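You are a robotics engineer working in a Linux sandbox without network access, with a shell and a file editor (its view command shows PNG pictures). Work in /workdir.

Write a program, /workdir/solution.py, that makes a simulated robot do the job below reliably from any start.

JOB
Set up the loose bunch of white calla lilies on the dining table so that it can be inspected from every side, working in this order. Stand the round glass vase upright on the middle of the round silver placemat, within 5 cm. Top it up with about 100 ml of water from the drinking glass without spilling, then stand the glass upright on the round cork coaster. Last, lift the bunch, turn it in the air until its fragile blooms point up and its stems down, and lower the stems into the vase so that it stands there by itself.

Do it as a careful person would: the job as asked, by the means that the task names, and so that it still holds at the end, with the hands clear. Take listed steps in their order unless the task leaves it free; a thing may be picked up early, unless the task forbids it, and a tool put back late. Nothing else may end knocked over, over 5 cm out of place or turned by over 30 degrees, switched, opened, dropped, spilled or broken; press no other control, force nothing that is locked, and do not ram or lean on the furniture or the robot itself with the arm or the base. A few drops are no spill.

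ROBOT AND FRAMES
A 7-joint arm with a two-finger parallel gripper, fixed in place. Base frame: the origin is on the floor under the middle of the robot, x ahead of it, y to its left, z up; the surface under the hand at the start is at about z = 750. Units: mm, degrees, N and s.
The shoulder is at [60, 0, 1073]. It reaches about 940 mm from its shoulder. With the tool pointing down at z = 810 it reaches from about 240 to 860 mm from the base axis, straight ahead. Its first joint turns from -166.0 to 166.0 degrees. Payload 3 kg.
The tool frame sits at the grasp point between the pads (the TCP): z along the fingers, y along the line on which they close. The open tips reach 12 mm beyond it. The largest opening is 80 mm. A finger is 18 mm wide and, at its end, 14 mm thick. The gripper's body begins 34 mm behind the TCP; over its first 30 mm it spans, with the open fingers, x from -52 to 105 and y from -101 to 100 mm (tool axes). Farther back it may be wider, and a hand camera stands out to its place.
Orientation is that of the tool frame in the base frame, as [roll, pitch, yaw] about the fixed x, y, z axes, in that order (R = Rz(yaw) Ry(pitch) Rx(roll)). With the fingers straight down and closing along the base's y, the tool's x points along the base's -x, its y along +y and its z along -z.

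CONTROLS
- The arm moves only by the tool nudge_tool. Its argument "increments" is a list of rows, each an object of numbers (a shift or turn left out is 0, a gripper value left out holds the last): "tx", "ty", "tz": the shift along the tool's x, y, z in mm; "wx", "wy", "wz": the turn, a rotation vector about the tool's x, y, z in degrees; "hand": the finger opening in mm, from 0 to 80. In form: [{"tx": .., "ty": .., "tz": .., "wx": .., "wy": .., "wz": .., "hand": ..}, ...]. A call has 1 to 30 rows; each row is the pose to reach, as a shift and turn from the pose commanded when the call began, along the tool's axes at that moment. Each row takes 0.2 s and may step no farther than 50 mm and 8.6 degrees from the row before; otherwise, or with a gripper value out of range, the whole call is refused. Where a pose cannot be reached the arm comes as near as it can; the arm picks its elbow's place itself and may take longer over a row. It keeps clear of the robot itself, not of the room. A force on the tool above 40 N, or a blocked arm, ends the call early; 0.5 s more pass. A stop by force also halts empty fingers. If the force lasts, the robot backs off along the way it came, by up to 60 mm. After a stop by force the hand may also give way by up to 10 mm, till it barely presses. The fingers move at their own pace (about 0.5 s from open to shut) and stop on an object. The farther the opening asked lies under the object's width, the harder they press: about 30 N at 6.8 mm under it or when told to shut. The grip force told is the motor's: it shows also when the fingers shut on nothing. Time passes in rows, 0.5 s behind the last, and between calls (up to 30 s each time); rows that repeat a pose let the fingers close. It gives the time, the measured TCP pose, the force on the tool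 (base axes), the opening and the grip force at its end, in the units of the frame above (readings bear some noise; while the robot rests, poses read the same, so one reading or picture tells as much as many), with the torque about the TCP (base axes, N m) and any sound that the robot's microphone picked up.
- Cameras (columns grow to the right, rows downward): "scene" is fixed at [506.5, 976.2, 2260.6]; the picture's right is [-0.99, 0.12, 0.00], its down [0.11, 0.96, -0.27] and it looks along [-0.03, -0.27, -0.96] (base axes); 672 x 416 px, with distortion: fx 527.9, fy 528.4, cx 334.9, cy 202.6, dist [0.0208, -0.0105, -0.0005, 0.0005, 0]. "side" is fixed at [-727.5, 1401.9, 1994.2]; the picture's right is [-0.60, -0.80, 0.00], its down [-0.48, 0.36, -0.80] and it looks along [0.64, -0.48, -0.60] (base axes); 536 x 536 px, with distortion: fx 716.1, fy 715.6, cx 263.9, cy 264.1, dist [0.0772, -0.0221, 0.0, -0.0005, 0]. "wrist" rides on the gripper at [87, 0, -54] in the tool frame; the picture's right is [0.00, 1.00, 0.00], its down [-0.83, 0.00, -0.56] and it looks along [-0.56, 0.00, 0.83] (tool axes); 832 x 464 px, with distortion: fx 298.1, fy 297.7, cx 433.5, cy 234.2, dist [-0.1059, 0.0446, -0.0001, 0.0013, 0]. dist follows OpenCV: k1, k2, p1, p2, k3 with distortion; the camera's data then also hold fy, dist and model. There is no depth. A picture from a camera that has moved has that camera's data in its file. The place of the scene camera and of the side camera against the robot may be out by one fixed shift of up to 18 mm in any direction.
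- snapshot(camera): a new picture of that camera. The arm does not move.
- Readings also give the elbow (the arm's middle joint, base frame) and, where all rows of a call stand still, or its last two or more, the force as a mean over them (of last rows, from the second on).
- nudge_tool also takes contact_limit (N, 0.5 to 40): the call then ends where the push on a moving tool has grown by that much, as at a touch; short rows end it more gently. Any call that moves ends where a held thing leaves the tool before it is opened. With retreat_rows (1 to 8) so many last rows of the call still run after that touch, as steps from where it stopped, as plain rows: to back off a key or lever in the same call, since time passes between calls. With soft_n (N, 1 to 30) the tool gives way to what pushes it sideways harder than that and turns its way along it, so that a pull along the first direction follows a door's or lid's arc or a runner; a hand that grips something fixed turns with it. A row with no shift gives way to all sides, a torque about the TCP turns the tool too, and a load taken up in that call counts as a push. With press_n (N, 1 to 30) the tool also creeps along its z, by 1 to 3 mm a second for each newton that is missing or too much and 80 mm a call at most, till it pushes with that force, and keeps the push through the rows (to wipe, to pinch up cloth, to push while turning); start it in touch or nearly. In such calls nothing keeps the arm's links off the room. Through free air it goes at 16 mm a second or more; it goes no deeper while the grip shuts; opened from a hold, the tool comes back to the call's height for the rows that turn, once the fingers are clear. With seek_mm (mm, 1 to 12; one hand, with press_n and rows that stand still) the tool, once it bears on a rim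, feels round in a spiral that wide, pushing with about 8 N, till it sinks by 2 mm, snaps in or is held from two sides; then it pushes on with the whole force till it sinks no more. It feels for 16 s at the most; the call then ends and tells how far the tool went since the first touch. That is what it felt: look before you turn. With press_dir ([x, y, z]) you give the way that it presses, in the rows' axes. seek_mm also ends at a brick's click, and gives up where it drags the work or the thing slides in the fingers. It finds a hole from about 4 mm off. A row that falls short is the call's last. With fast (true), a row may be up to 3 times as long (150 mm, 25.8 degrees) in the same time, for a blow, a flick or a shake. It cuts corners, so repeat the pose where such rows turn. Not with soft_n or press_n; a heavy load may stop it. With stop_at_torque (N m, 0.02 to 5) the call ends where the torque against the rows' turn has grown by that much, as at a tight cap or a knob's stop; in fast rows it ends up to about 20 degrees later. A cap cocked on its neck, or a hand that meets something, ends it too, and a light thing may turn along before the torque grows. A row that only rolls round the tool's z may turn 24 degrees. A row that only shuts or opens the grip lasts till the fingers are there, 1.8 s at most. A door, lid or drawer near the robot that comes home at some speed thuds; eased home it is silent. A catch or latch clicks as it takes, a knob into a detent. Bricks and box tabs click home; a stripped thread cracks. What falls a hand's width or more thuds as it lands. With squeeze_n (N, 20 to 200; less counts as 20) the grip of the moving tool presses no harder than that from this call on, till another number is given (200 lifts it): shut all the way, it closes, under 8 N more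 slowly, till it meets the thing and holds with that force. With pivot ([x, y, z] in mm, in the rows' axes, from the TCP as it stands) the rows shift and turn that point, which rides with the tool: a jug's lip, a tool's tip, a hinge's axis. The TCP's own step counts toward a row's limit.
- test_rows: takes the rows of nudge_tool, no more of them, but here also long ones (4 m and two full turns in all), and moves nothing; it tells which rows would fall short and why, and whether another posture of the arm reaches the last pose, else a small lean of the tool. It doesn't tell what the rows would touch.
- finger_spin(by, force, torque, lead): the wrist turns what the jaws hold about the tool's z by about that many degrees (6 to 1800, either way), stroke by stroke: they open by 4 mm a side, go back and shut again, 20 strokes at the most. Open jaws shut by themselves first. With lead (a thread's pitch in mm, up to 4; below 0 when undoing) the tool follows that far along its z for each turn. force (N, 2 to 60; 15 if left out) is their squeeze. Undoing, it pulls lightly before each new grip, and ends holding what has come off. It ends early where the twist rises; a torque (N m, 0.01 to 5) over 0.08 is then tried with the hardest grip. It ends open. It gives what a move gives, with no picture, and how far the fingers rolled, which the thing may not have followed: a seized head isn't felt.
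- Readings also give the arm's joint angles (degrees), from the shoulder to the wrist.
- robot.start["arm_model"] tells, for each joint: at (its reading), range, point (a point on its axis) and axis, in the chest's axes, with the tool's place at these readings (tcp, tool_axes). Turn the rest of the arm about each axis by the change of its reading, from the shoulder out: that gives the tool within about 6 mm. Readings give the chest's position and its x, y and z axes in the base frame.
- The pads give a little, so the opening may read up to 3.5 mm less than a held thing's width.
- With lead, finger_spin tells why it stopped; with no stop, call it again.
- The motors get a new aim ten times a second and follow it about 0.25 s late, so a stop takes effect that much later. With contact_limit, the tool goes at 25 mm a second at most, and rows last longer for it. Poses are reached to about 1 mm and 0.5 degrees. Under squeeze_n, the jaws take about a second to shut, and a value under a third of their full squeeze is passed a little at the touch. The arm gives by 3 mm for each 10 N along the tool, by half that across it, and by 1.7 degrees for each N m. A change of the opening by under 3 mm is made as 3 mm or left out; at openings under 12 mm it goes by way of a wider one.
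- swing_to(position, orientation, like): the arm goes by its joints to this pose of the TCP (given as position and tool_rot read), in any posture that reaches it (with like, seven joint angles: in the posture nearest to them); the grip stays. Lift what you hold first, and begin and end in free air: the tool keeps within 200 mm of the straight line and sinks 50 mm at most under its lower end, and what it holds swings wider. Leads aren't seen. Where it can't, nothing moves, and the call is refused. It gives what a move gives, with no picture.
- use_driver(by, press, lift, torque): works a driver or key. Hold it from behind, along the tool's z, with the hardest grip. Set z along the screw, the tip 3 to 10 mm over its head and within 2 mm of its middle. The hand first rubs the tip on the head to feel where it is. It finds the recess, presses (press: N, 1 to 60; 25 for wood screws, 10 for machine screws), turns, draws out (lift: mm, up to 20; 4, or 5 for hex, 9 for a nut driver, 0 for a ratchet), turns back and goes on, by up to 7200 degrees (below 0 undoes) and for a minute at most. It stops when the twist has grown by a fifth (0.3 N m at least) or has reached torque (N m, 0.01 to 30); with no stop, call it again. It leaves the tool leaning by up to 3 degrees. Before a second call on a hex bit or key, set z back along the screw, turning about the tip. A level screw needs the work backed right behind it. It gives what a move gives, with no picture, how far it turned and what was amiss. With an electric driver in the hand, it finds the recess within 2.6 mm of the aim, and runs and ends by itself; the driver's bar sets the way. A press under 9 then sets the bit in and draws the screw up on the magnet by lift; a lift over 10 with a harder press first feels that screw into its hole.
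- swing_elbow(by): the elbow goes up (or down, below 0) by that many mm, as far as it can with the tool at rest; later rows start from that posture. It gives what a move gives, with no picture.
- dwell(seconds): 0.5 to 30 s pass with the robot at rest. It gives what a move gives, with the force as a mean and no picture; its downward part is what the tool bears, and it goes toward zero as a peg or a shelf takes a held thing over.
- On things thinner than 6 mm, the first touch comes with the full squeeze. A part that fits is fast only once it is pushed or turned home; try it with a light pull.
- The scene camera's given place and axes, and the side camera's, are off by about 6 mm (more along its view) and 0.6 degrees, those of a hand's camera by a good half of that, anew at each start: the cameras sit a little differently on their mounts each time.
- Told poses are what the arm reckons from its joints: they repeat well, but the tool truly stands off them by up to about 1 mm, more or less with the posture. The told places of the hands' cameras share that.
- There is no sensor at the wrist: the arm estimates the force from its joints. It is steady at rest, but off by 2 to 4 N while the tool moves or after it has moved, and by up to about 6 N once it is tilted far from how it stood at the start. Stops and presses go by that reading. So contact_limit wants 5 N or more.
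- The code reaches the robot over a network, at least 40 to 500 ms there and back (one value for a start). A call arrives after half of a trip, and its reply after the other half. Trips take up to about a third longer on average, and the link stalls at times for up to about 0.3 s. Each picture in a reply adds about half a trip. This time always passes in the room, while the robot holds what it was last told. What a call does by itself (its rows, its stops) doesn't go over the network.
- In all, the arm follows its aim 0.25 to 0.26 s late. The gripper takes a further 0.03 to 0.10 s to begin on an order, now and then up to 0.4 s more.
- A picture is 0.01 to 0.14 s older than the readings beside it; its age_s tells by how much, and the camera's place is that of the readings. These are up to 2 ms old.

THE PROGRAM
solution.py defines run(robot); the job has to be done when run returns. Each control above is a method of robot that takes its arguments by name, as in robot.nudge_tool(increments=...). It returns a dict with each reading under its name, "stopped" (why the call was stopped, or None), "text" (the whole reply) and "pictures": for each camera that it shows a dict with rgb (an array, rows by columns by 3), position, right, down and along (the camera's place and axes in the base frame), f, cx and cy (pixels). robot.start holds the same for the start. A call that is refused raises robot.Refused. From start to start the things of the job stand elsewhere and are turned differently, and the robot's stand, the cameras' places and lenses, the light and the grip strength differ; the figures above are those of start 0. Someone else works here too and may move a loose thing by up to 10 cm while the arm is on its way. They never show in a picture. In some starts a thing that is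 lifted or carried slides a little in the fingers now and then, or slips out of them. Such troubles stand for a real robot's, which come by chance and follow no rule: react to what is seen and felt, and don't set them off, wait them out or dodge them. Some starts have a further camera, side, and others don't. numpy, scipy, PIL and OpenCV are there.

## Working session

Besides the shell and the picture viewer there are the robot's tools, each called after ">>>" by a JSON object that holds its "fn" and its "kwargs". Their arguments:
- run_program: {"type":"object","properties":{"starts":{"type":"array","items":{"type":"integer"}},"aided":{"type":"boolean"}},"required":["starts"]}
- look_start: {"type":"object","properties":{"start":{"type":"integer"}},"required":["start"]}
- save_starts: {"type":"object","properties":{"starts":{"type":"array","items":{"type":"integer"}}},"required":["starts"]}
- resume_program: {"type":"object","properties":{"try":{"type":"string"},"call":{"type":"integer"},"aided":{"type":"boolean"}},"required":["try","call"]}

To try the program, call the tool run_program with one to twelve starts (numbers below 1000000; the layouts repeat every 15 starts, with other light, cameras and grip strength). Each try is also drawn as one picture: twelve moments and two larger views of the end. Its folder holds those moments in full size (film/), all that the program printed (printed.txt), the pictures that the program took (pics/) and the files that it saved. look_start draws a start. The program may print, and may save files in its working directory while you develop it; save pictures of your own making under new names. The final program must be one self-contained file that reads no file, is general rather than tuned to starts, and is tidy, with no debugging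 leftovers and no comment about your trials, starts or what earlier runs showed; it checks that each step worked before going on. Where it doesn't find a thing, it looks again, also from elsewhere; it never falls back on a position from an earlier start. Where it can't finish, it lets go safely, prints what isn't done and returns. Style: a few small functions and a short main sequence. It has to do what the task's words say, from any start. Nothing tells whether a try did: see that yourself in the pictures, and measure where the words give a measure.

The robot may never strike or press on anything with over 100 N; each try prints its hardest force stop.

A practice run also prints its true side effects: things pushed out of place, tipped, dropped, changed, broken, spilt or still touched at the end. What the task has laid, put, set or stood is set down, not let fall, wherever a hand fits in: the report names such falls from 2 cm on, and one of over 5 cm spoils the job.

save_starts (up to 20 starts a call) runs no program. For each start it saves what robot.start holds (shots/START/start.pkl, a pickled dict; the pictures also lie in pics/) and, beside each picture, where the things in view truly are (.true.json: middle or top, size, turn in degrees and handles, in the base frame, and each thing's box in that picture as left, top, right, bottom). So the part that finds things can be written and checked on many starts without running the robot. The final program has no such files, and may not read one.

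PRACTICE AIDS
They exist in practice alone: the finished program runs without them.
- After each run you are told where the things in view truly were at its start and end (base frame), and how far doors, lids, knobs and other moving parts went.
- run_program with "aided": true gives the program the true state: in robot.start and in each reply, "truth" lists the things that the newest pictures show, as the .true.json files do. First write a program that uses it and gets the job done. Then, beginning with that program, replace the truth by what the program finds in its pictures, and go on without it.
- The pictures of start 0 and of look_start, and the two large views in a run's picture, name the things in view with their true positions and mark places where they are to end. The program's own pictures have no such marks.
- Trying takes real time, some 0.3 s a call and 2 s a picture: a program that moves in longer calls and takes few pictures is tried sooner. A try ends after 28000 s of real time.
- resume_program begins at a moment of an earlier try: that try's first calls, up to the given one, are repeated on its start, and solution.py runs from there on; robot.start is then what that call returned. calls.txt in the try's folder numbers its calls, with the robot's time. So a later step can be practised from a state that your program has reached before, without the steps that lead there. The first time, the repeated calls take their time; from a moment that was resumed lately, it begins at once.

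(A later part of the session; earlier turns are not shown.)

```bash
cd /workdir && wc -l src/* && cat src/a_geometry.py src/b_things.py src/c_view.py
```

```text
  217 src/a_geometry.py
  100 src/b_things.py
  122 src/c_view.py
  176 src/d_finders.py
   66 src/e_arm.py
  155 src/f_room.py
   89 src/g_look.py
  130 src/h_hold.py
  221 src/i_steps.py
   56 src/j_run.py
   70 src/z_log.py
 1402 total
"""Stand the vase on the mat, pour 100 ml into it, put the glass on the coaster, set the lilies in the vase.

Lengths are in mm and angles in degrees. A pose is a 4 x 4 matrix in the base frame; the pose of a
thing lies in the middle of its foot. Most functions take whole arrays of poses, postures or points.
"""
import warnings
from contextlib import contextmanager, suppress
from functools import lru_cache

import cv2
import numpy as np
from scipy import ndimage
from scipy.spatial.transform import Rotation

TABLE = 750.
POUR_ML = 100.
UP = np.array([0., 0., 1.])
norm, inv = np.linalg.norm, np.linalg.inv


class Trouble(Exception):
    """A step did not go as planned."""


# ---------------------------------------------------------------- geometry

def unit(v):
    return v / (norm(v, axis=-1, keepdims=True) + 1e-9)


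def heading(az):
    a = np.radians(az)
    return np.stack([np.cos(a), np.sin(a), 0 * a], -1)


def bearing(v):
    return np.degrees(np.arctan2(v[..., 1], v[..., 0]))


def spin(axis, angle):
    """The turn about x, y or z (axis 0, 1 or 2)."""
    c, s = np.cos(np.radians(angle)), np.sin(np.radians(angle))
    i, j = (axis + 1) % 3, (axis + 2) % 3
    R = np.zeros(np.shape(angle) + (3, 3))
    R[..., axis, axis], R[..., i, i], R[..., j, j], R[..., j, i], R[..., i, j] = 1, c, c, s, -s
    return R


def turn(vector):
    return Rotation.from_rotvec(vector, degrees=True).as_matrix()


def turn_of(R):
    return Rotation.from_matrix(R).as_rotvec(degrees=True)


def tool_axes(az, dip, roll=0.):
    """Fingers along az and dip degrees below level; with no roll the camera is on top."""
    return spin(2, az) @ spin(1, 90 + dip) @ spin(2, 180 + roll)


def frame(position, axes=np.eye(3)):
    T = np.zeros(np.broadcast_shapes(np.shape(position)[:-1], axes.shape[:-2]) + (4, 4))
    T[..., :3, :3], T[..., :3, 3], T[..., 3, 3] = axes, position, 1
    return T


def spot(T):
    return T[..., :3, 3]


def raised(T, height):
    return frame(UP * height) @ T


def apart(A, B):
    """How far two poses are apart, seen from above."""
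    return norm((spot(A) - spot(B))[..., :2], axis=-1)


def lean_of(T):
    return np.degrees(np.arccos(min(T[2, 2], 1)))


def placed(T, points):
    return points @ np.swapaxes(T[..., :3, :3], -1, -2) + T[..., None, :3, 3]


def between(a, b, n):
    return a + np.linspace(0, 1, n).reshape((n,) + (1,) * np.ndim(a)) * (b - a)


def leg(A, B, step, eased=False):
    """Poses from A on to B, about step mm or step / 4 degrees apart."""
    shift, twist = spot(B) - spot(A), turn_of(B[:3, :3] @ A[:3, :3].T)
    n = int(min(30, 1 + max(norm(shift), 4 * norm(twist)) / step))
    t = np.arange(1, n + 1)[:, None] / n
    t = t * t * (3 - 2 * t) if eased else t
    return frame(spot(A) + t * shift, turn(t * twist) @ A[:3, :3])


def path_along(way, step=40):
    return np.concatenate([[way[0]]] + [leg(A, B, step) for A, B in zip(way, way[1:])])


def grid(centre, reach, step):
    axes = [c + s * np.arange(-round(r / s), round(r / s) + 1) for c, r, s in np.broadcast(centre, reach, step)]
    return np.stack(np.meshgrid(*axes, indexing='ij'), -1).reshape(-1, len(axes))


def box(x, y, z, step=17.):
    """Points on the faces of a box."""
    axes = [np.linspace(a, b, 1 + int(np.ceil((b - a) / step))) for a, b in (x, y, z)]
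    points = np.stack(np.meshgrid(*axes, indexing='ij'), -1)
    outer = np.ones(points.shape[:3], bool)
    outer[1:-1, 1:-1, 1:-1] = False
    return points[outer]


def ring(radius, height, n=60):
    """Points of a level circle about the origin."""
    return np.asarray(radius)[..., None, None] * heading(np.arange(n) * 360 / n) + np.asarray(height)[..., None, None] * UP


def to_post(points, foot, radius, height):
    """Distance from points to an upright cylinder."""
    d = points - foot
    return np.hypot(np.maximum(np.hypot(d[..., 0], d[..., 1]) - radius, 0), np.maximum(d[..., 2] - height, 0))


# ---------------------------------------------------------------- the arm's shape and joints

SHOULDER = np.array([60., 0., 1073.])
MAST = np.array([-160., 170., TABLE])
UPPER_ARM, FOREARM, WRIST = np.array([[82.5, 0, 316], [-82.5, 0, 384], [-88, 0, 207]])
LOWEST, HIGHEST = np.array([[-164., -99, -164, 6, -164, -33, -209], [164, 99, 164, 174, 164, 179, 119]])
JOINT_AXES = [2, 1, 2, 1, 2, 1, 2]
EYE = frame([86.4, 0, -53.1], np.array([[0, 1, 0], [-0.8265, 0, -0.563], [-0.563, 0, 0.8265]]).T)

# Balls (x, y, z, radius) that cover the upper arm, the forearm and the wrist, each in its link's frame.
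BALLS = [np.array(balls, float) for balls in (
    [[-82.5, 0, -z, 62] for z in (0, 70, 140)] + [[0, y, 0, 58] for y in (-60, 0, 60)],
    [[0, 0, -z, 60] for z in (340, 280, 220)] + [[0, y, -z, 42] for y, z in ((50, 180), (70, 140), (85, 100), (90, 60))]
    + [[0, y, 0, 52] for y in (0, 40, 82)],
    [[-88, 0, z, 48] for z in (-45, -10, 25, 60)] + [[-45, 0, 0, 45]])]
RADII = np.concatenate(BALLS)[:, 3]
HAND = np.vstack([
    box((-17, 17), (-101, 101), (-34.1, -34)), box((-27, 27), (-101, 101), (-100, -99.9), 27),
    box((-22, 22), (-101, 101), (-67.1, -67), 44), box((-52, -22), (-17, 17), (-82, -46), 36),
    box((78, 110), (-13, 13), (-86, -52), 34), box((-32, 32), (-95, 105), (-145, -110), 66),
    ring(46, -110, 12), ring(46, -150, 12)])


def fingers(gap):
    finger = np.vstack([box((-9, 9), (0, 14), (-7, 12), 19), box((-10, 10), (11, 26), (-34, -14), 20)]) + [0, gap / 2, 0]
    return np.array([finger, finger * [1, -1, 1]])


def links(q):
    """The axes of the seven links, and the places of elbow, wrist and TCP."""
    axes = [spin(2, q[..., 0])]
    for i in range(1, 7):
        axes.append(axes[-1] @ spin(JOINT_AXES[i], q[..., i]))
    elbow = SHOULDER + axes[2] @ UPPER_ARM
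    wrist = elbow + axes[3] @ FOREARM
    return axes, elbow, wrist, wrist + axes[5] @ WRIST


def tool_pose(q):
    axes, _, _, tcp = links(q)
    return frame(tcp, axes[6])


def arm_balls(q):
    axes, elbow, wrist, _ = links(q)
    frames = frame(elbow, axes[2]), frame(wrist, axes[4]), frame(wrist, axes[5])
    return np.concatenate([placed(T, balls[:, :3]) for T, balls in zip(frames, BALLS)], -2)


def postures(T, step=6.):
    """All postures that reach a pose, for every step degrees of the last joint."""
    q7 = np.arange(LOWEST[6], HIGHEST[6], step)
    R6 = T[:3, :3] @ spin(2, -q7)
    v = spot(T) - R6 @ WRIST - SHOULDER
    a, b = norm(UPPER_ARM), norm(FOREARM)
    offset = np.arctan2(UPPER_ARM[0], UPPER_ARM[2]) - np.arctan2(FOREARM[0], FOREARM[2])
    q4 = np.degrees(np.arccos(((v * v).sum(1) - a * a - b * b) / (2 * a * b)) + offset)
    v4, v6 = spin(1, -q4) @ UPPER_ARM + FOREARM, np.einsum('nji,nj->ni', R6, v)
    side = np.degrees(np.arcsin(-v6[:, 1] / v4[:, 0]))
    found = []
    for q5 in (side, 180 - side):
        q6 = np.degrees(np.arctan2(v4[:, 0] * np.cos(np.radians(q5)), v4[:, 2]) - np.arctan2(v6[:, 0], v6[:, 2]))
        R3 = R6 @ spin(1, -q6) @ spin(2, -q5) @ spin(1, -q4)
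        for s in (1, -1):
            q1, q3 = bearing(s * R3[:, :, 2]), bearing(s * R3[:, 2] * [-1, 1, 1])
            found.append(np.c_[q1, s * np.degrees(np.arccos(R3[:, 2, 2])), q3, q4, q5, q6, q7])
    q = (np.vstack(found) - LOWEST) % 360 + LOWEST
    return q[((q > LOWEST) & (q < HIGHEST)).all(1)]


def track(q, path):
    """The postures that the arm takes along a path when it begins in q, and its worst miss."""
    taken, worst = [], 0
    for T in path:
        for last in (False, False, False, True):
            axes, elbow, wrist, tcp = links(q)
            D = T[:3, :3] @ np.swapaxes(axes[6], -1, -2)
            miss = np.concatenate([(spot(T) - tcp) / 300, (D - np.swapaxes(D, -1, -2))[..., [2, 0, 1], [1, 2, 0]] / 2], -1)
            if not last:
                joints = np.stack([R[..., k] for R, k in zip(axes, JOINT_AXES)], -2)
                levers = np.stack([tcp - p for p in [SHOULDER] * 3 + [elbow, wrist, wrist, tcp]], -2)
                J = np.concatenate([np.cross(joints, levers) / 300, joints], -1)
                dq = np.degrees(J @ np.linalg.solve(np.swapaxes(J, -1, -2) @ J + 3e-4 * np.eye(6), miss[..., None]))[..., 0]
                q = np.clip(q + dq / np.maximum(1, np.abs(dq).max(-1, keepdims=True) / 12), LOWEST, HIGHEST)
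        taken.append(q)
        worst = np.maximum(worst, 300 * norm(miss, axis=-1))
    return np.stack(taken, -2), worst


# ---------------------------------------------------------------- the shapes of the things

MAT_RADIUS, MAT_TOP = 193., 2.
COASTER_RADIUS, COASTER_TOP = 50., 6.
VASE_RADIUS, VASE_MIDDLE, VASE_TOP, VASE_FLOOR, VASE_RIM = 76., 55., 109., 7., 51.
GLASS_RADIUS, GLASS_TOP, GLASS_FLOOR = 36., 110., 8.


def glass_bore(height):
    return 29.6 + 0.041 * height


def water_up_to(level):
    """The ml that the upright glass holds up to this height."""
    return np.pi * glass_bore((level + GLASS_FLOOR) / 2) ** 2 * (level - GLASS_FLOOR) / 1000


def tilt_that_keeps(ml):
    """The tilt at which so much water stays in the glass."""
    cells = grid([0, 0, 54.5], [35, 35, 55], 1)
    cells = cells[(norm(cells[:, :2], axis=1) < glass_bore(cells[:, 2])) & (cells[:, 2] > GLASS_FLOOR) & (cells[:, 2] < GLASS_TOP)]
    drains_at = np.degrees(np.arctan2(GLASS_TOP - cells[:, 2], glass_bore(GLASS_TOP) - cells[:, 0]))
    return np.quantile(drains_at, np.clip(1 - 1000 * ml / len(cells), 0, 1))


# The tied bunch, standing on its stems. For each flower: three points of the stem, then six of the bloom's rim.
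FLOWERS = np.array([
    [5, -7, 62, 34, -11, 106, 70, -32, 129, 177, -44, 221, 131, -89, 215, 128, -127, 176, 157, -114, 141, 198, -75, 153, 159, -42, 176],
    [-2, 15, 62, 42, 2, 109, 101, 5, 165, 132, 39, 262, 99, 8, 255, 110, -33, 248, 123, -20, 223, 198, 4, 269, 180, 35, 268],
    [6, 15, 62, 27, 30, 106, 58, 56, 146, 77, 96, 239, 12, 97, 205, 28, 126, 204, 67, 100, 187, 112, 100, 223, 97, 122, 248],
    [-11, 10, 62, -16, 41, 114, -28, 70, 160, -54, 131, 262, -33, 149, 282, -19, 141, 229, -51, 113, 183, -114, 133, 214, -94, 135, 266],
    [-14, 4, 62, -30, 14, 105, -53, 33, 134, -105, 49, 260, -105, 63, 261, -144, 81, 245, -116, 59, 166, -214, 23, 189, -155, 9, 219],
    [-13, -5, 62, -32, -2, 110, -51, -7, 161, -46, -38, 253, -4, -3, 266, -37, 15, 229, -71, 6, 240, -103, 1, 249, -98, -40, 241],
    [-7, -14, 62, -26, -16, 114, -28, -42, 126, 3, -83, 220, -84, -64, 181, -119, -82, 155, -113, -113, 131, -67, -148, 139, -20, -141, 164],
    [7, -16, 62, 24, -6, 96, 46, -27, 164, 97, 2, 208, 84, -17, 254, 67, -45, 277, 72, -76, 240, 148, -76, 218, 166, -57, 218],
    [3, -2, 62, 21, -4, 112, 26, -20, 171, -17, -11, 254, 1, -33, 234, 34, -39, 228, 57, -16, 227, 57, -8, 245, 36, 18, 255],
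    [1, 13, 62, 20, 13, 108, 27, 33, 176, -3, -25, 242, 84, 36, 302, 69, 85, 305, 46, 73, 263, -11, 73, 273, -21, 57, 281],
], float).reshape(10, 9, 3)
STEM_RADIUS = 6.5


def stem_points(n):
    tie, bend, top = FLOWERS[:, 0], FLOWERS[:, 1], FLOWERS[:, 2]
    below = between(tie * [-1.6, -1.6, 0.1], tie * [0.7, 0.7, 0.8], n)
    return np.concatenate([below, between(tie, bend, n), between(bend, top, n)]).reshape(-1, 3)


def bloom_points(along, across, n):
    """Points so far along the blooms (0 at the stem, 1 at the rim) and so far out from their middles."""
    base, rim = FLOWERS[:, 2:3], FLOWERS[:, 3:]
    middle = rim.mean(1, keepdims=True)
    rim = between(rim, np.roll(rim, 1, 1), n + 1)[:-1]
    points = [base + t * (middle - base) + s * (0.1 + 0.9 * t ** 1.25) * (rim - middle) for t in along for s in across]
    return np.reshape(points, (-1, 3))


def bunch_pieces():
    """The corners of convex pieces that make up the bunch: forty of stem, then twenty of bloom."""
    tie, bend, top = FLOWERS[:, 0:1], FLOWERS[:, 1:2], FLOWERS[:, 2:3]
    cuts = [middle + ring(STEM_RADIUS, 0, 6) for middle in (tie * [-1.6, -1.6, 0.03], tie * [0.7, 0.7, 0.8], tie, bend, top)]
    cuts += [bloom_points([along], [1], 1).reshape(10, 6, 3) for along in (0.45, 1)]
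    return np.concatenate([np.concatenate(ends, 1) for ends in zip(cuts, cuts[1:])])


class Field:
    """The distance to a cloud of points, looked up in a grid."""

    def __init__(self, points, cell=3., border=90.):
        self.cell, self.corner = cell, points.min(0) - border
        index = np.rint((points - self.corner) / cell).astype(int)
        free = np.ones(index.max(0) + int(border / cell), bool)
        free[tuple(index.T)] = False
        self.table = cell * ndimage.distance_transform_edt(free).astype(np.float32)

    def __call__(self, points):
        index = np.rint((points - self.corner) / self.cell).astype(int)
        near = np.clip(index, 0, np.array(self.table.shape) - 1)
        return self.table[near[..., 0], near[..., 1], near[..., 2]] + self.cell * np.abs(index - near).max(-1)


PIECES = bunch_pieces()
TO_BLOOMS = Field(bloom_points(np.linspace(0, 1, 45), np.linspace(0, 1, 12), 25))
TO_STEMS = Field(stem_points(25))
OUTLINES = {
    'vase': np.vstack([ring(r, h, 16) for r, h in ((40, 0), (VASE_RADIUS, VASE_MIDDLE), (54, VASE_TOP))]),
    'glass': np.vstack([ring(r, h, 10) for r, h in ((32, 0), (34, 55), (GLASS_RADIUS, GLASS_TOP))]),
    'bunch': np.vstack([stem_points(2), bloom_points([0.5, 1], [1], 1)])}


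def to_thing(name, pose, points):
    """Distance from points to a thing."""
    if name == 'bunch':
        local = (points - spot(pose)) @ pose[:3, :3]
        return np.minimum(TO_BLOOMS(local), TO_STEMS(local) - STEM_RADIUS)
    if name == 'vase':
        local = points - spot(pose)
        return np.maximum(norm(local - UP * VASE_MIDDLE, axis=-1) - VASE_RADIUS, local[..., 2] - VASE_TOP)
    return to_post(points, spot(pose), GLASS_RADIUS, GLASS_TOP)


# ---------------------------------------------------------------- pictures

def sample(image, uv):
    """The image's values at these pixels; zero outside of it."""
    flat = np.asarray(uv, np.float32).reshape(-1, 2)
    rows = np.vstack([flat, np.zeros((-len(flat) % 1024, 2), np.float32)]).reshape(-1, 1024, 2)
    values = cv2.remap(image, rows, None, cv2.INTER_LINEAR, borderValue=0)
    return values.reshape((-1,) + image.shape[2:])[:len(flat)].reshape(uv.shape[:-1] + image.shape[2:])


def blurred(image, sigma):
    return cv2.GaussianBlur(image.astype(np.float32), (0, 0), sigma)


def in_parts(score, candidates):
    return np.concatenate([score(candidates[k:k + 4000]) for k in range(0, len(candidates), 4000)])


def peaks(candidates, scores, close_to):
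    """The four best candidates that are not close to a better one."""
    for _ in range(4):
        best = candidates[scores.argmax()]
        scores = np.where(close_to(best), -1, scores)
        yield best


def best_fit(score, centre, reach, step, halvings=3):
    """Searches a grid and climbs on in ever smaller steps; gives the best parameters and their score."""
    candidates, step = grid(centre, reach, step), np.asarray(step, float)
    centre = candidates[in_parts(score, candidates).argmax()]
    for _ in range(40):
        candidates = grid(centre, step, step)
        scores = score(candidates)
        if scores.max() > scores[len(scores) // 2]:
            centre = candidates[scores.argmax()]
        elif halvings:
            step, halvings = step / 2, halvings - 1
        else:
            break
    return centre, scores.max()


class View:
    """A picture with its camera, which has a tint and a mounting error, and with the shapes that block its sight."""

    def __init__(self, picture, tint=(0, 0), mount=(0, 0, 0), blinds=()):
        self.rgb, self.tint, self.blinds = np.asarray(picture['rgb']), tint, blinds
        self.pose = frame(picture['position'], np.array([picture['right'], picture['down'], picture['along']]).T) @ frame(mount)
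        self.focus = np.array([picture['f'], picture.get('fy', picture['f'])])
        self.centre = np.array([picture['cx'], picture['cy']])
        self.dist = picture.get('dist', np.zeros(5))

    def project(self, points):
        c = (points - spot(self.pose)) @ self.pose[:3, :3]
        xy = c[..., :2] / np.maximum(c[..., 2:], 1)
        k1, k2, p1, p2, k3 = self.dist
        r2 = (xy * xy).sum(-1, keepdims=True)
        bent = xy * (1 + r2 * (k1 + r2 * (k2 + r2 * k3)) + 2 * (xy @ [p2, p1])[..., None]) + r2 * [p2, p1]
        return np.where((c[..., 2:] > 1) & (r2 < 4), self.centre + self.focus * bent, -1e4)

    def flat(self, points):
        """Where points lie in a picture of half the size and without distortion."""
        c = (points - spot(self.pose)) @ self.pose[:3, :3]
        return np.clip((self.centre + self.focus * c[..., :2] / np.maximum(c[..., 2:], 3)) / 2, -3000, 3000)

    def flattened(self, image):
        """The image at half the size and without distortion; zero where the sight is blocked."""
        height, width = image.shape[:2]
        xy = (np.dstack(np.meshgrid(np.arange(0, width, 2), np.arange(0, height, 2))) - self.centre) / self.focus
        flat = sample(image, self.project(placed(self.pose, 100 * np.dstack([xy, np.ones(xy.shape[:2])]))))
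        for corners in self.blinds:
            cv2.fillConvexPoly(flat, cv2.convexHull(np.int32(self.flat(corners))), 0)
        return flat

    @lru_cache(12)
    def colour(self, blur):
        """For each pixel, as logarithms: its light, green over red, and green over blue."""
        logs = np.log(blurred(self.rgb, blur) + 10)
        return np.dstack([logs.mean(2), logs[..., 1:2] - logs[..., ::2] - np.float32(self.tint)])

    @lru_cache(12)
    def edges(self, blur):
        """How clearly an edge runs through each pixel, as a vector at twice the edge's angle."""
        light = blurred(np.sqrt(self.rgb + 8.), 0.8)
        gx, gy = cv2.Sobel(light, -1, 1, 0), cv2.Sobel(light, -1, 0, 1)
        xx, yy, xy = (gx * gx).sum(2), (gy * gy).sum(2), (gx * gy).sum(2)
        return blurred(np.dstack([yy - xx, -2 * xy]) / (xx + yy + 6 * np.percentile(xx + yy, 30))[..., None], blur)

    def along_edges(self, loops, blur):
        """At each point of closed curves: up to 1 where an edge runs along the curve, down to -1 where it runs across."""
        uv = self.project(loops)
        du, dv = np.moveaxis(np.roll(uv, 1, -2) - np.roll(uv, -1, -2), -1, 0)
        edge = sample(self.edges(blur), uv)
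        return (edge[..., 0] * (du * du - dv * dv) + edge[..., 1] * 2 * du * dv) / (du * du + dv * dv + 1e-9)


def tint_of(picture):
    """The camera's colour cast, judged by the dark, slightly purple table top."""
    colour = View(picture).colour(1.5)
    table = (np.abs(colour - [3.8, 0, 0]) < [0.6, 0.2, 0.2]).all(2)
    return np.median(colour[table][:, 1:], 0) + [0.04, 0.035] if table.any() else np.zeros(2)


def mount_error(picture):
    """How far the wrist camera sits off its told place, judged by the edges of the open pads."""
    view = View(picture)
    view.pose = EYE
    t = np.linspace(0.08, 0.92, 12)[:, None]
    edges = np.vstack([[8.8, 49, -5.6] + t * [0, 0, 15], [8.8, 48.2, -5.6] + t * [-17, 0, 0]])
    edges = np.vstack([edges, edges * [1, -1, 1]])
    outward = np.sign(edges[:, 1:2]) * [0, 1, 0]
    light = np.sqrt(blurred(view.rgb.mean(2), 1))

    def contrast(errors, width):
        points = edges - (errors @ EYE[:3, :3].T)[:, None]
        outside, inside = (sample(light, view.project(points + w * outward)) for w in (width, -width))
        return np.minimum(outside - inside, 6).mean(1)

    rough, _ = best_fit(lambda errors: contrast(errors, 1.5), [0, 0, 0], [12, 14, 22], [1, 1, 2], 0)
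    return best_fit(lambda errors: contrast(errors, 0.6), rough, [1.5, 2.4, 4], [0.3, 0.3, 0.5], 1)[0]
```

```bash
cd /workdir && cat src/d_finders.py src/e_arm.py
```

```text
# ---------------------------------------------------------------- finding things
# Each like_ function tells, for many poses, how much a view looks as if the thing were there (up to about 1).
# With slack, in mm, it is content with poses that far off.

def on_rings(view, poses, blur, radii, height, n):
    """The colours on circles about a thing's axis, and whether all of them are in the picture."""
    colours = np.array([sample(view.colour(blur), view.project(placed(poses, ring(radius, height, n)))) for radius in radii])
    return np.moveaxis(colours, -1, 0), (colours[..., 0] > 2).all(0)


def like_mat(view, poses, slack):
    """A disc that is lighter than the table."""
    (light, _, _), seen = on_rings(view, poses, 2, (110, 186 - slack, 198 + slack), MAT_TOP, 32)
    return (seen * np.clip((light[:2].min(0) - light[2]) / 0.8, -0.4, 1)).mean(1)


def like_coaster(view, poses, slack):
    """An orange disc."""
    (light, over_red, over_blue), seen = on_rings(view, poses, 1, (25, 47 - slack, 53 + slack), COASTER_TOP - 1, 20)
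    orange = np.clip(np.minimum(over_blue - over_red, 2.2 * over_blue) / 0.45, 0, 1) * np.clip((light - 4.1) / 0.6, 0, 1)
    return (seen * (orange[:2].min(0) - orange[2])).mean(1)


def like_vase(view, poses, slack):
    """A bright rim."""
    radii = VASE_RIM + np.array([0, -1, 1]) * (6 + slack / 2)
    (light, _, _), seen = on_rings(view, poses, 0.7 + slack / 4, radii, VASE_TOP - 2.5, 32)
    return (seen * np.clip((light[0] - light[1:].max(0)) / 0.35, -0.6, 1)).mean(1)


def like_glass(view, poses, slack):
    """The edges of rim and foot."""
    rim, foot = (view.along_edges(placed(poses, ring(*circle, 24)), 1 + slack / 3).mean(1) for circle in ((35.3, GLASS_TOP), (31.5, 2)))
    return 0.7 * rim + 0.3 * foot


def like_held_glass(view, poses, slack):
    """The two edges of the rim, from close by."""
    radii = [35.1] if slack else [34.2, 36]
    return np.mean([view.along_edges(placed(poses, ring(r, GLASS_TOP, 72)), 1.2 + slack).mean(1) for r in radii], 0)


@lru_cache(12)
def plant_colours(view):
    """How much each pixel looks like stem, and like bloom."""
    _, over_red, over_blue = np.moveaxis(view.colour(1.2), -1, 0)
    plant = np.clip(np.minimum(over_red + 0.09, over_blue - 0.04) / 0.04, -1, 1)
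    green = np.clip(np.minimum(over_red - 0.22, over_blue - 0.25) / 0.08, -1, 1)
    return view.flattened(np.dstack([plant + 2 * green, np.minimum(plant, 0.3 - 0.7 * green)]))


def draw_bunch(view, pose):
    """Where the view would show stem, and where bloom."""
    pieces, drawing = placed(pose, PIECES), np.zeros(plant_colours(view).shape, np.uint8)
    corners, rays = np.int32(8 * view.flat(pieces)), pieces - spot(view.pose)
    ahead = (rays @ view.pose[:3, 2]).max(1) > 5
    for k in np.argsort(-norm(rays, axis=2).mean(1)):
        if ahead[k]:
            cv2.fillConvexPoly(drawing, cv2.convexHull(corners[k]), (1, 0) if k < 40 else (0, 1), shift=3)
    return drawing


def like_bunch(view, poses, slack):
    """Cream blooms on green stems: with slack at a few points, without it all over."""
    colours = plant_colours(view)
    if slack:
        blooms, stems, around = (sample(colours, view.flat(placed(poses, points))) for points in (
            bloom_points([0.9], [0.7], 1), FLOWERS[:, :2].reshape(-1, 3), ring(270, 200, 16)))
        return 0.6 * blooms[..., 1].mean(1) + 0.2 * np.maximum(stems[..., 0], 0).mean(1) - 0.4 * np.maximum(around[..., 1], 0).mean(1)
    area = np.count_nonzero(colours * draw_bunch(view, poses[len(poses) // 2]))
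    return np.array([np.vdot(colours, draw_bunch(view, pose)) for pose in poses]) / (area + 1500)


# For each thing: how it looks, the steps to search in (x, y and perhaps the turn), and the likeness that is enough.
LOOKS = {'mat': (like_mat, [16, 16], 0.4), 'coaster': (like_coaster, [10, 10], 0.3), 'vase': (like_vase, [5, 5], 0.42),
         'glass': (like_glass, [5, 5], 0.39), 'bunch': (like_bunch, [24, 24, 15], 0.5)}


def moved(pose, changes):
    """The pose shifted along x and y, and turned about z, x and y, as far as the changes go."""
    x, y, yaw, roll, pitch = np.pad(changes, [(0, 0), (0, 5 - changes.shape[1])]).T
    return frame(spot(pose) + np.c_[x, y, 0 * x], spin(0, roll) @ spin(1, pitch) @ spin(2, yaw) @ pose[:3, :3])


def refine(name, views, pose, reach=0, step=None):
    """The pose close by that fits all views best, and its likeness in the two that show it best."""
    like, coarse, _ = LOOKS[name]
    step, reach = np.array(step or coarse) / 4, 0 if name == 'bunch' else reach
    change, _ = best_fit(lambda changes: sum(like(view, moved(pose, changes), 0) for view in views), 0 * step, reach, step)
    poses = moved(pose, change[None])
    return poses[0], np.sort([like(view, poses, 0)[0] for view in views])[-2:].mean()


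def locate(name, views, near, reach, avoid=()):
    """The likeliest pose of a standing thing that is within reach of a pose and not at those to avoid, and its likeness."""
    like, step, _ = LOOKS[name]
    poses = moved(near, grid(0, [reach, reach, 180][:len(step)], step))
    poses = poses[np.all([apart(poses, near) < reach + 1, *(apart(poses, other) > 75 for other in avoid)], 0)]
    scores = np.sort([in_parts(lambda part: like(view, part, 0.6 * step[0]), poses) for view in views], 0)[-2:].mean(0)
    best = peaks(poses, scores, lambda pose: (apart(poses, pose) < 3 * step[0]) & (poses[:, :3, 0] @ pose[:3, 0] > 0.8))
    return max((refine(name, views, pose, step[0]) for pose in best), key=lambda found: found[1])


def grip_on_glass(view, tool, grip):
    """The grip that the view shows on the glass, which may have slid or swung round the pads since it had that one."""
    def grips(rims):
        return frame(UP * GLASS_TOP, tool_axes(0, rims[:, 3])) @ frame(-rims[:, :3])

    def score(rims, slack=0):
        scores, between_pads = np.full(len(rims), -1.), (np.abs(spot(grips(rims)) - [-3, 0, 78]) < [12, 3.5, 26]).all(1)
        if between_pads.any():
            scores[between_pads] = like_held_glass(view, tool @ inv(grips(rims[between_pads])), slack)
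        return scores

    last = np.r_[placed(inv(grip), UP[None] * GLASS_TOP)[0], -np.degrees(np.arcsin(grip[2, 2]))]
    rims = grid([28, last[1], 0, 12], [32, 0, 44, 28], [1, 1, 1, 4])
    others = peaks(rims, in_parts(lambda part: score(part, 2.3), rims), lambda rim: norm(rims[:, :3] - rim[:3], axis=1) < 4)
    near, *far = (best_fit(score, rim, [1.4, 0.75, 1.4, 3], [0.7, 0.75, 0.7, 1.5], 2) for rim in [last, *others])
    rim, likeness = max(far, key=lambda fit: fit[1])
    rim, likeness = (rim, likeness) if likeness > near[1] + 0.05 else near
    return grips(rim[None])[0] if likeness > 0.33 else grip


def grip_on_bunch(view, tool, grip):
    """The grip that the view shows on the bunch, which may have swung or slid down between the pads since it had that one."""
    def grips(changes):
        return frame(np.maximum(changes[:, 3:], 0) * (UP - grip[2, 1] * grip[:3, 1])) @ grip @ frame(0 * UP, turn(changes[:, :3]))

    def score(changes):
        return like_bunch(view, tool @ inv(grips(changes)), 0) - 0.002 * np.abs(changes[:, 3])

    change, likeness = best_fit(score, [0, 16, 0, 12], [0, 40, 0, 12], [4, 4, 4, 4], 2)
    return grips(change[None])[0] if likeness > 0.5 else grip


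def water_level(view, glass):
    """The height of the water's edge in the glass, or None. Lower edges are its floor, seen through the water."""
    levels = np.arange(4, 95, 0.5)
    loops = placed(glass, levels[:, None] * UP)[:, None] + ring(glass_bore(levels), 0 * levels, 72)
    edge = np.max([view.along_edges(loops + shift @ glass[:3, :3].T, 1).mean(1) for shift in grid(0, [1.4, 0.7, 0], 0.7)], 0)
    return max(levels[(edge > 0.38) & (edge == ndimage.maximum_filter1d(edge, 9))], default=None)


class Clutter:
    """Whatever else the scene camera shows on the table, taken to be about as high as it is wide and to lean out a little."""
    CELL, REACH = 5, 1100

    def __init__(self, view, q, things):
        seen_mat, _ = locate('mat', [view], things['mat'], 40)
        view.pose = frame(spot(things['mat']) - spot(seen_mat)) @ view.pose
        light, _, over_blue = np.moveaxis(view.colour(1), -1, 0)
        table = np.median(sample(light.copy(), view.project(placed(things['mat'], ring(240, 0)))))
        other = np.uint8((light > table + 0.55) & ((over_blue < 0.06) | (view.rgb.min(2) > 240)))
        known = [(arm_balls(q), RADII + 55), (placed(tool_pose(q), HAND), 65), (between(SHOULDER, SHOULDER - 320 * UP, 6), 150),
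                 (placed(things['mat'], ring(MAT_RADIUS - 100, 0)), 115), (spot(things['coaster'])[None], COASTER_RADIUS + 25)]
        for points, radii in known + [(placed(things[name], outline), 50) for name, outline in OUTLINES.items()]:
            for centre, radius in zip(view.project(points), radii * view.focus[0] / norm(points - spot(view.pose), axis=1)):
                cv2.circle(other, centre.astype(int).tolist(), int(radius), 0, -1)
        side = 2 * self.REACH // self.CELL + 1
        cells = grid([*SHOULDER[:2], TABLE], [self.REACH, self.REACH, 0], self.CELL).reshape(side, side, 3)
        taken = sample(other, np.clip(view.project(cells), 0, np.array(other.shape[::-1]) - 1)) > 0
        taken = ndimage.binary_opening(ndimage.binary_fill_holes(ndimage.binary_closing(taken, iterations=4)), iterations=2)
        blobs, count = ndimage.label(taken)
        inside = self.CELL * ndimage.distance_transform_edt(taken)
        outside, nearest = ndimage.distance_transform_edt(~taken, self.CELL, return_indices=True)
        heights = np.minimum(3 * ndimage.maximum(inside, blobs, np.arange(count + 1)), 250)
        self.map = np.dstack([outside - inside, heights[blobs[tuple(nearest)]]])

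    def __call__(self, points):
        """The distance from points to it; below zero inside."""
        index = np.clip(np.rint((points - SHOULDER + self.REACH) / self.CELL).astype(int), 0, len(self.map) - 1)
        aside, height = np.moveaxis(self.map[index[..., 0], index[..., 1]], -1, 0)
        up = points[..., 2] - TABLE
        return np.maximum(aside - 0.2 * np.minimum(up, height), 2 * (up - height))


# ---------------------------------------------------------------- the robot

class Arm:
    """The robot's controls, in terms of poses."""

    def __init__(self, robot):
        self.robot, self.state = robot, robot.start
        self.tints, self.mount_errors = {}, []

    @property
    def pose(self):
        return frame(self.state['position'], Rotation.from_euler('xyz', self.state['tool_rot'], degrees=True).as_matrix())

    @property
    def joints(self):
        return np.array(self.state['joint angles'], float)

    @property
    def gap(self):
        return self.state['finger_gap']

    def call(self, control, **arguments):
        try:
            self.state = getattr(self.robot, control)(**arguments)
        except self.robot.Refused as refusal:
            raise Trouble(f'{control} was refused: {refusal}')

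    def follow(self, path, **options):
        """Runs through the poses; tells why it was stopped, if it was."""
        for first in range(0, len(path), 30):
            rows = [np.r_[spot(T), turn_of(T[:3, :3])].tolist() for T in inv(self.pose) @ np.array(path[first:first + 30])]
            self.call('nudge_tool', increments=[dict(zip(('tx', 'ty', 'tz', 'wx', 'wy', 'wz'), row)) for row in rows], **options)
            if self.state['stopped']:
                return self.state['stopped']

    def move(self, *way, step=20, **options):
        for goal in way:
            stopped = self.follow(leg(self.pose, goal, step, eased=True), **options)
            if stopped or norm(spot(self.pose) - spot(goal)) > 8:
                raise Trouble(stopped or 'the hand fell short')

    def grip(self, gap):
        if abs(gap - self.gap) > 1.5:
            self.call('nudge_tool', increments=[{'hand': float(gap)}] * 3)

    def swing(self, *stops):
        """Goes straight through the joint angles, in parts short enough to be foreseeable."""
        legs = zip([self.joints, *stops], stops)
        for part in np.vstack([between(a, b, 2 + int(np.abs(b - a).max() / 45))[1:] for a, b in legs]):
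            T = tool_pose(part)
            angles = Rotation.from_matrix(T[:3, :3]).as_euler('xyz', degrees=True)
            self.call('swing_to', position=spot(T).tolist(), orientation=angles.tolist(), like=part.tolist())
            if self.state['stopped']:
                raise Trouble(self.state['stopped'])

    def look(self, camera='wrist'):
        picture = self.robot.snapshot(camera=camera)['pictures'][camera]
        if camera not in self.tints:
            self.tints[camera] = tint_of(picture)
        if camera != 'wrist':
            return View(picture, self.tints[camera])
        if self.gap > 79 and len(self.mount_errors) < 5:
            self.mount_errors.append(mount_error(picture))
        return View(picture, self.tints[camera], np.median(self.mount_errors or [0 * UP], 0), placed(self.pose, fingers(self.gap)))
```

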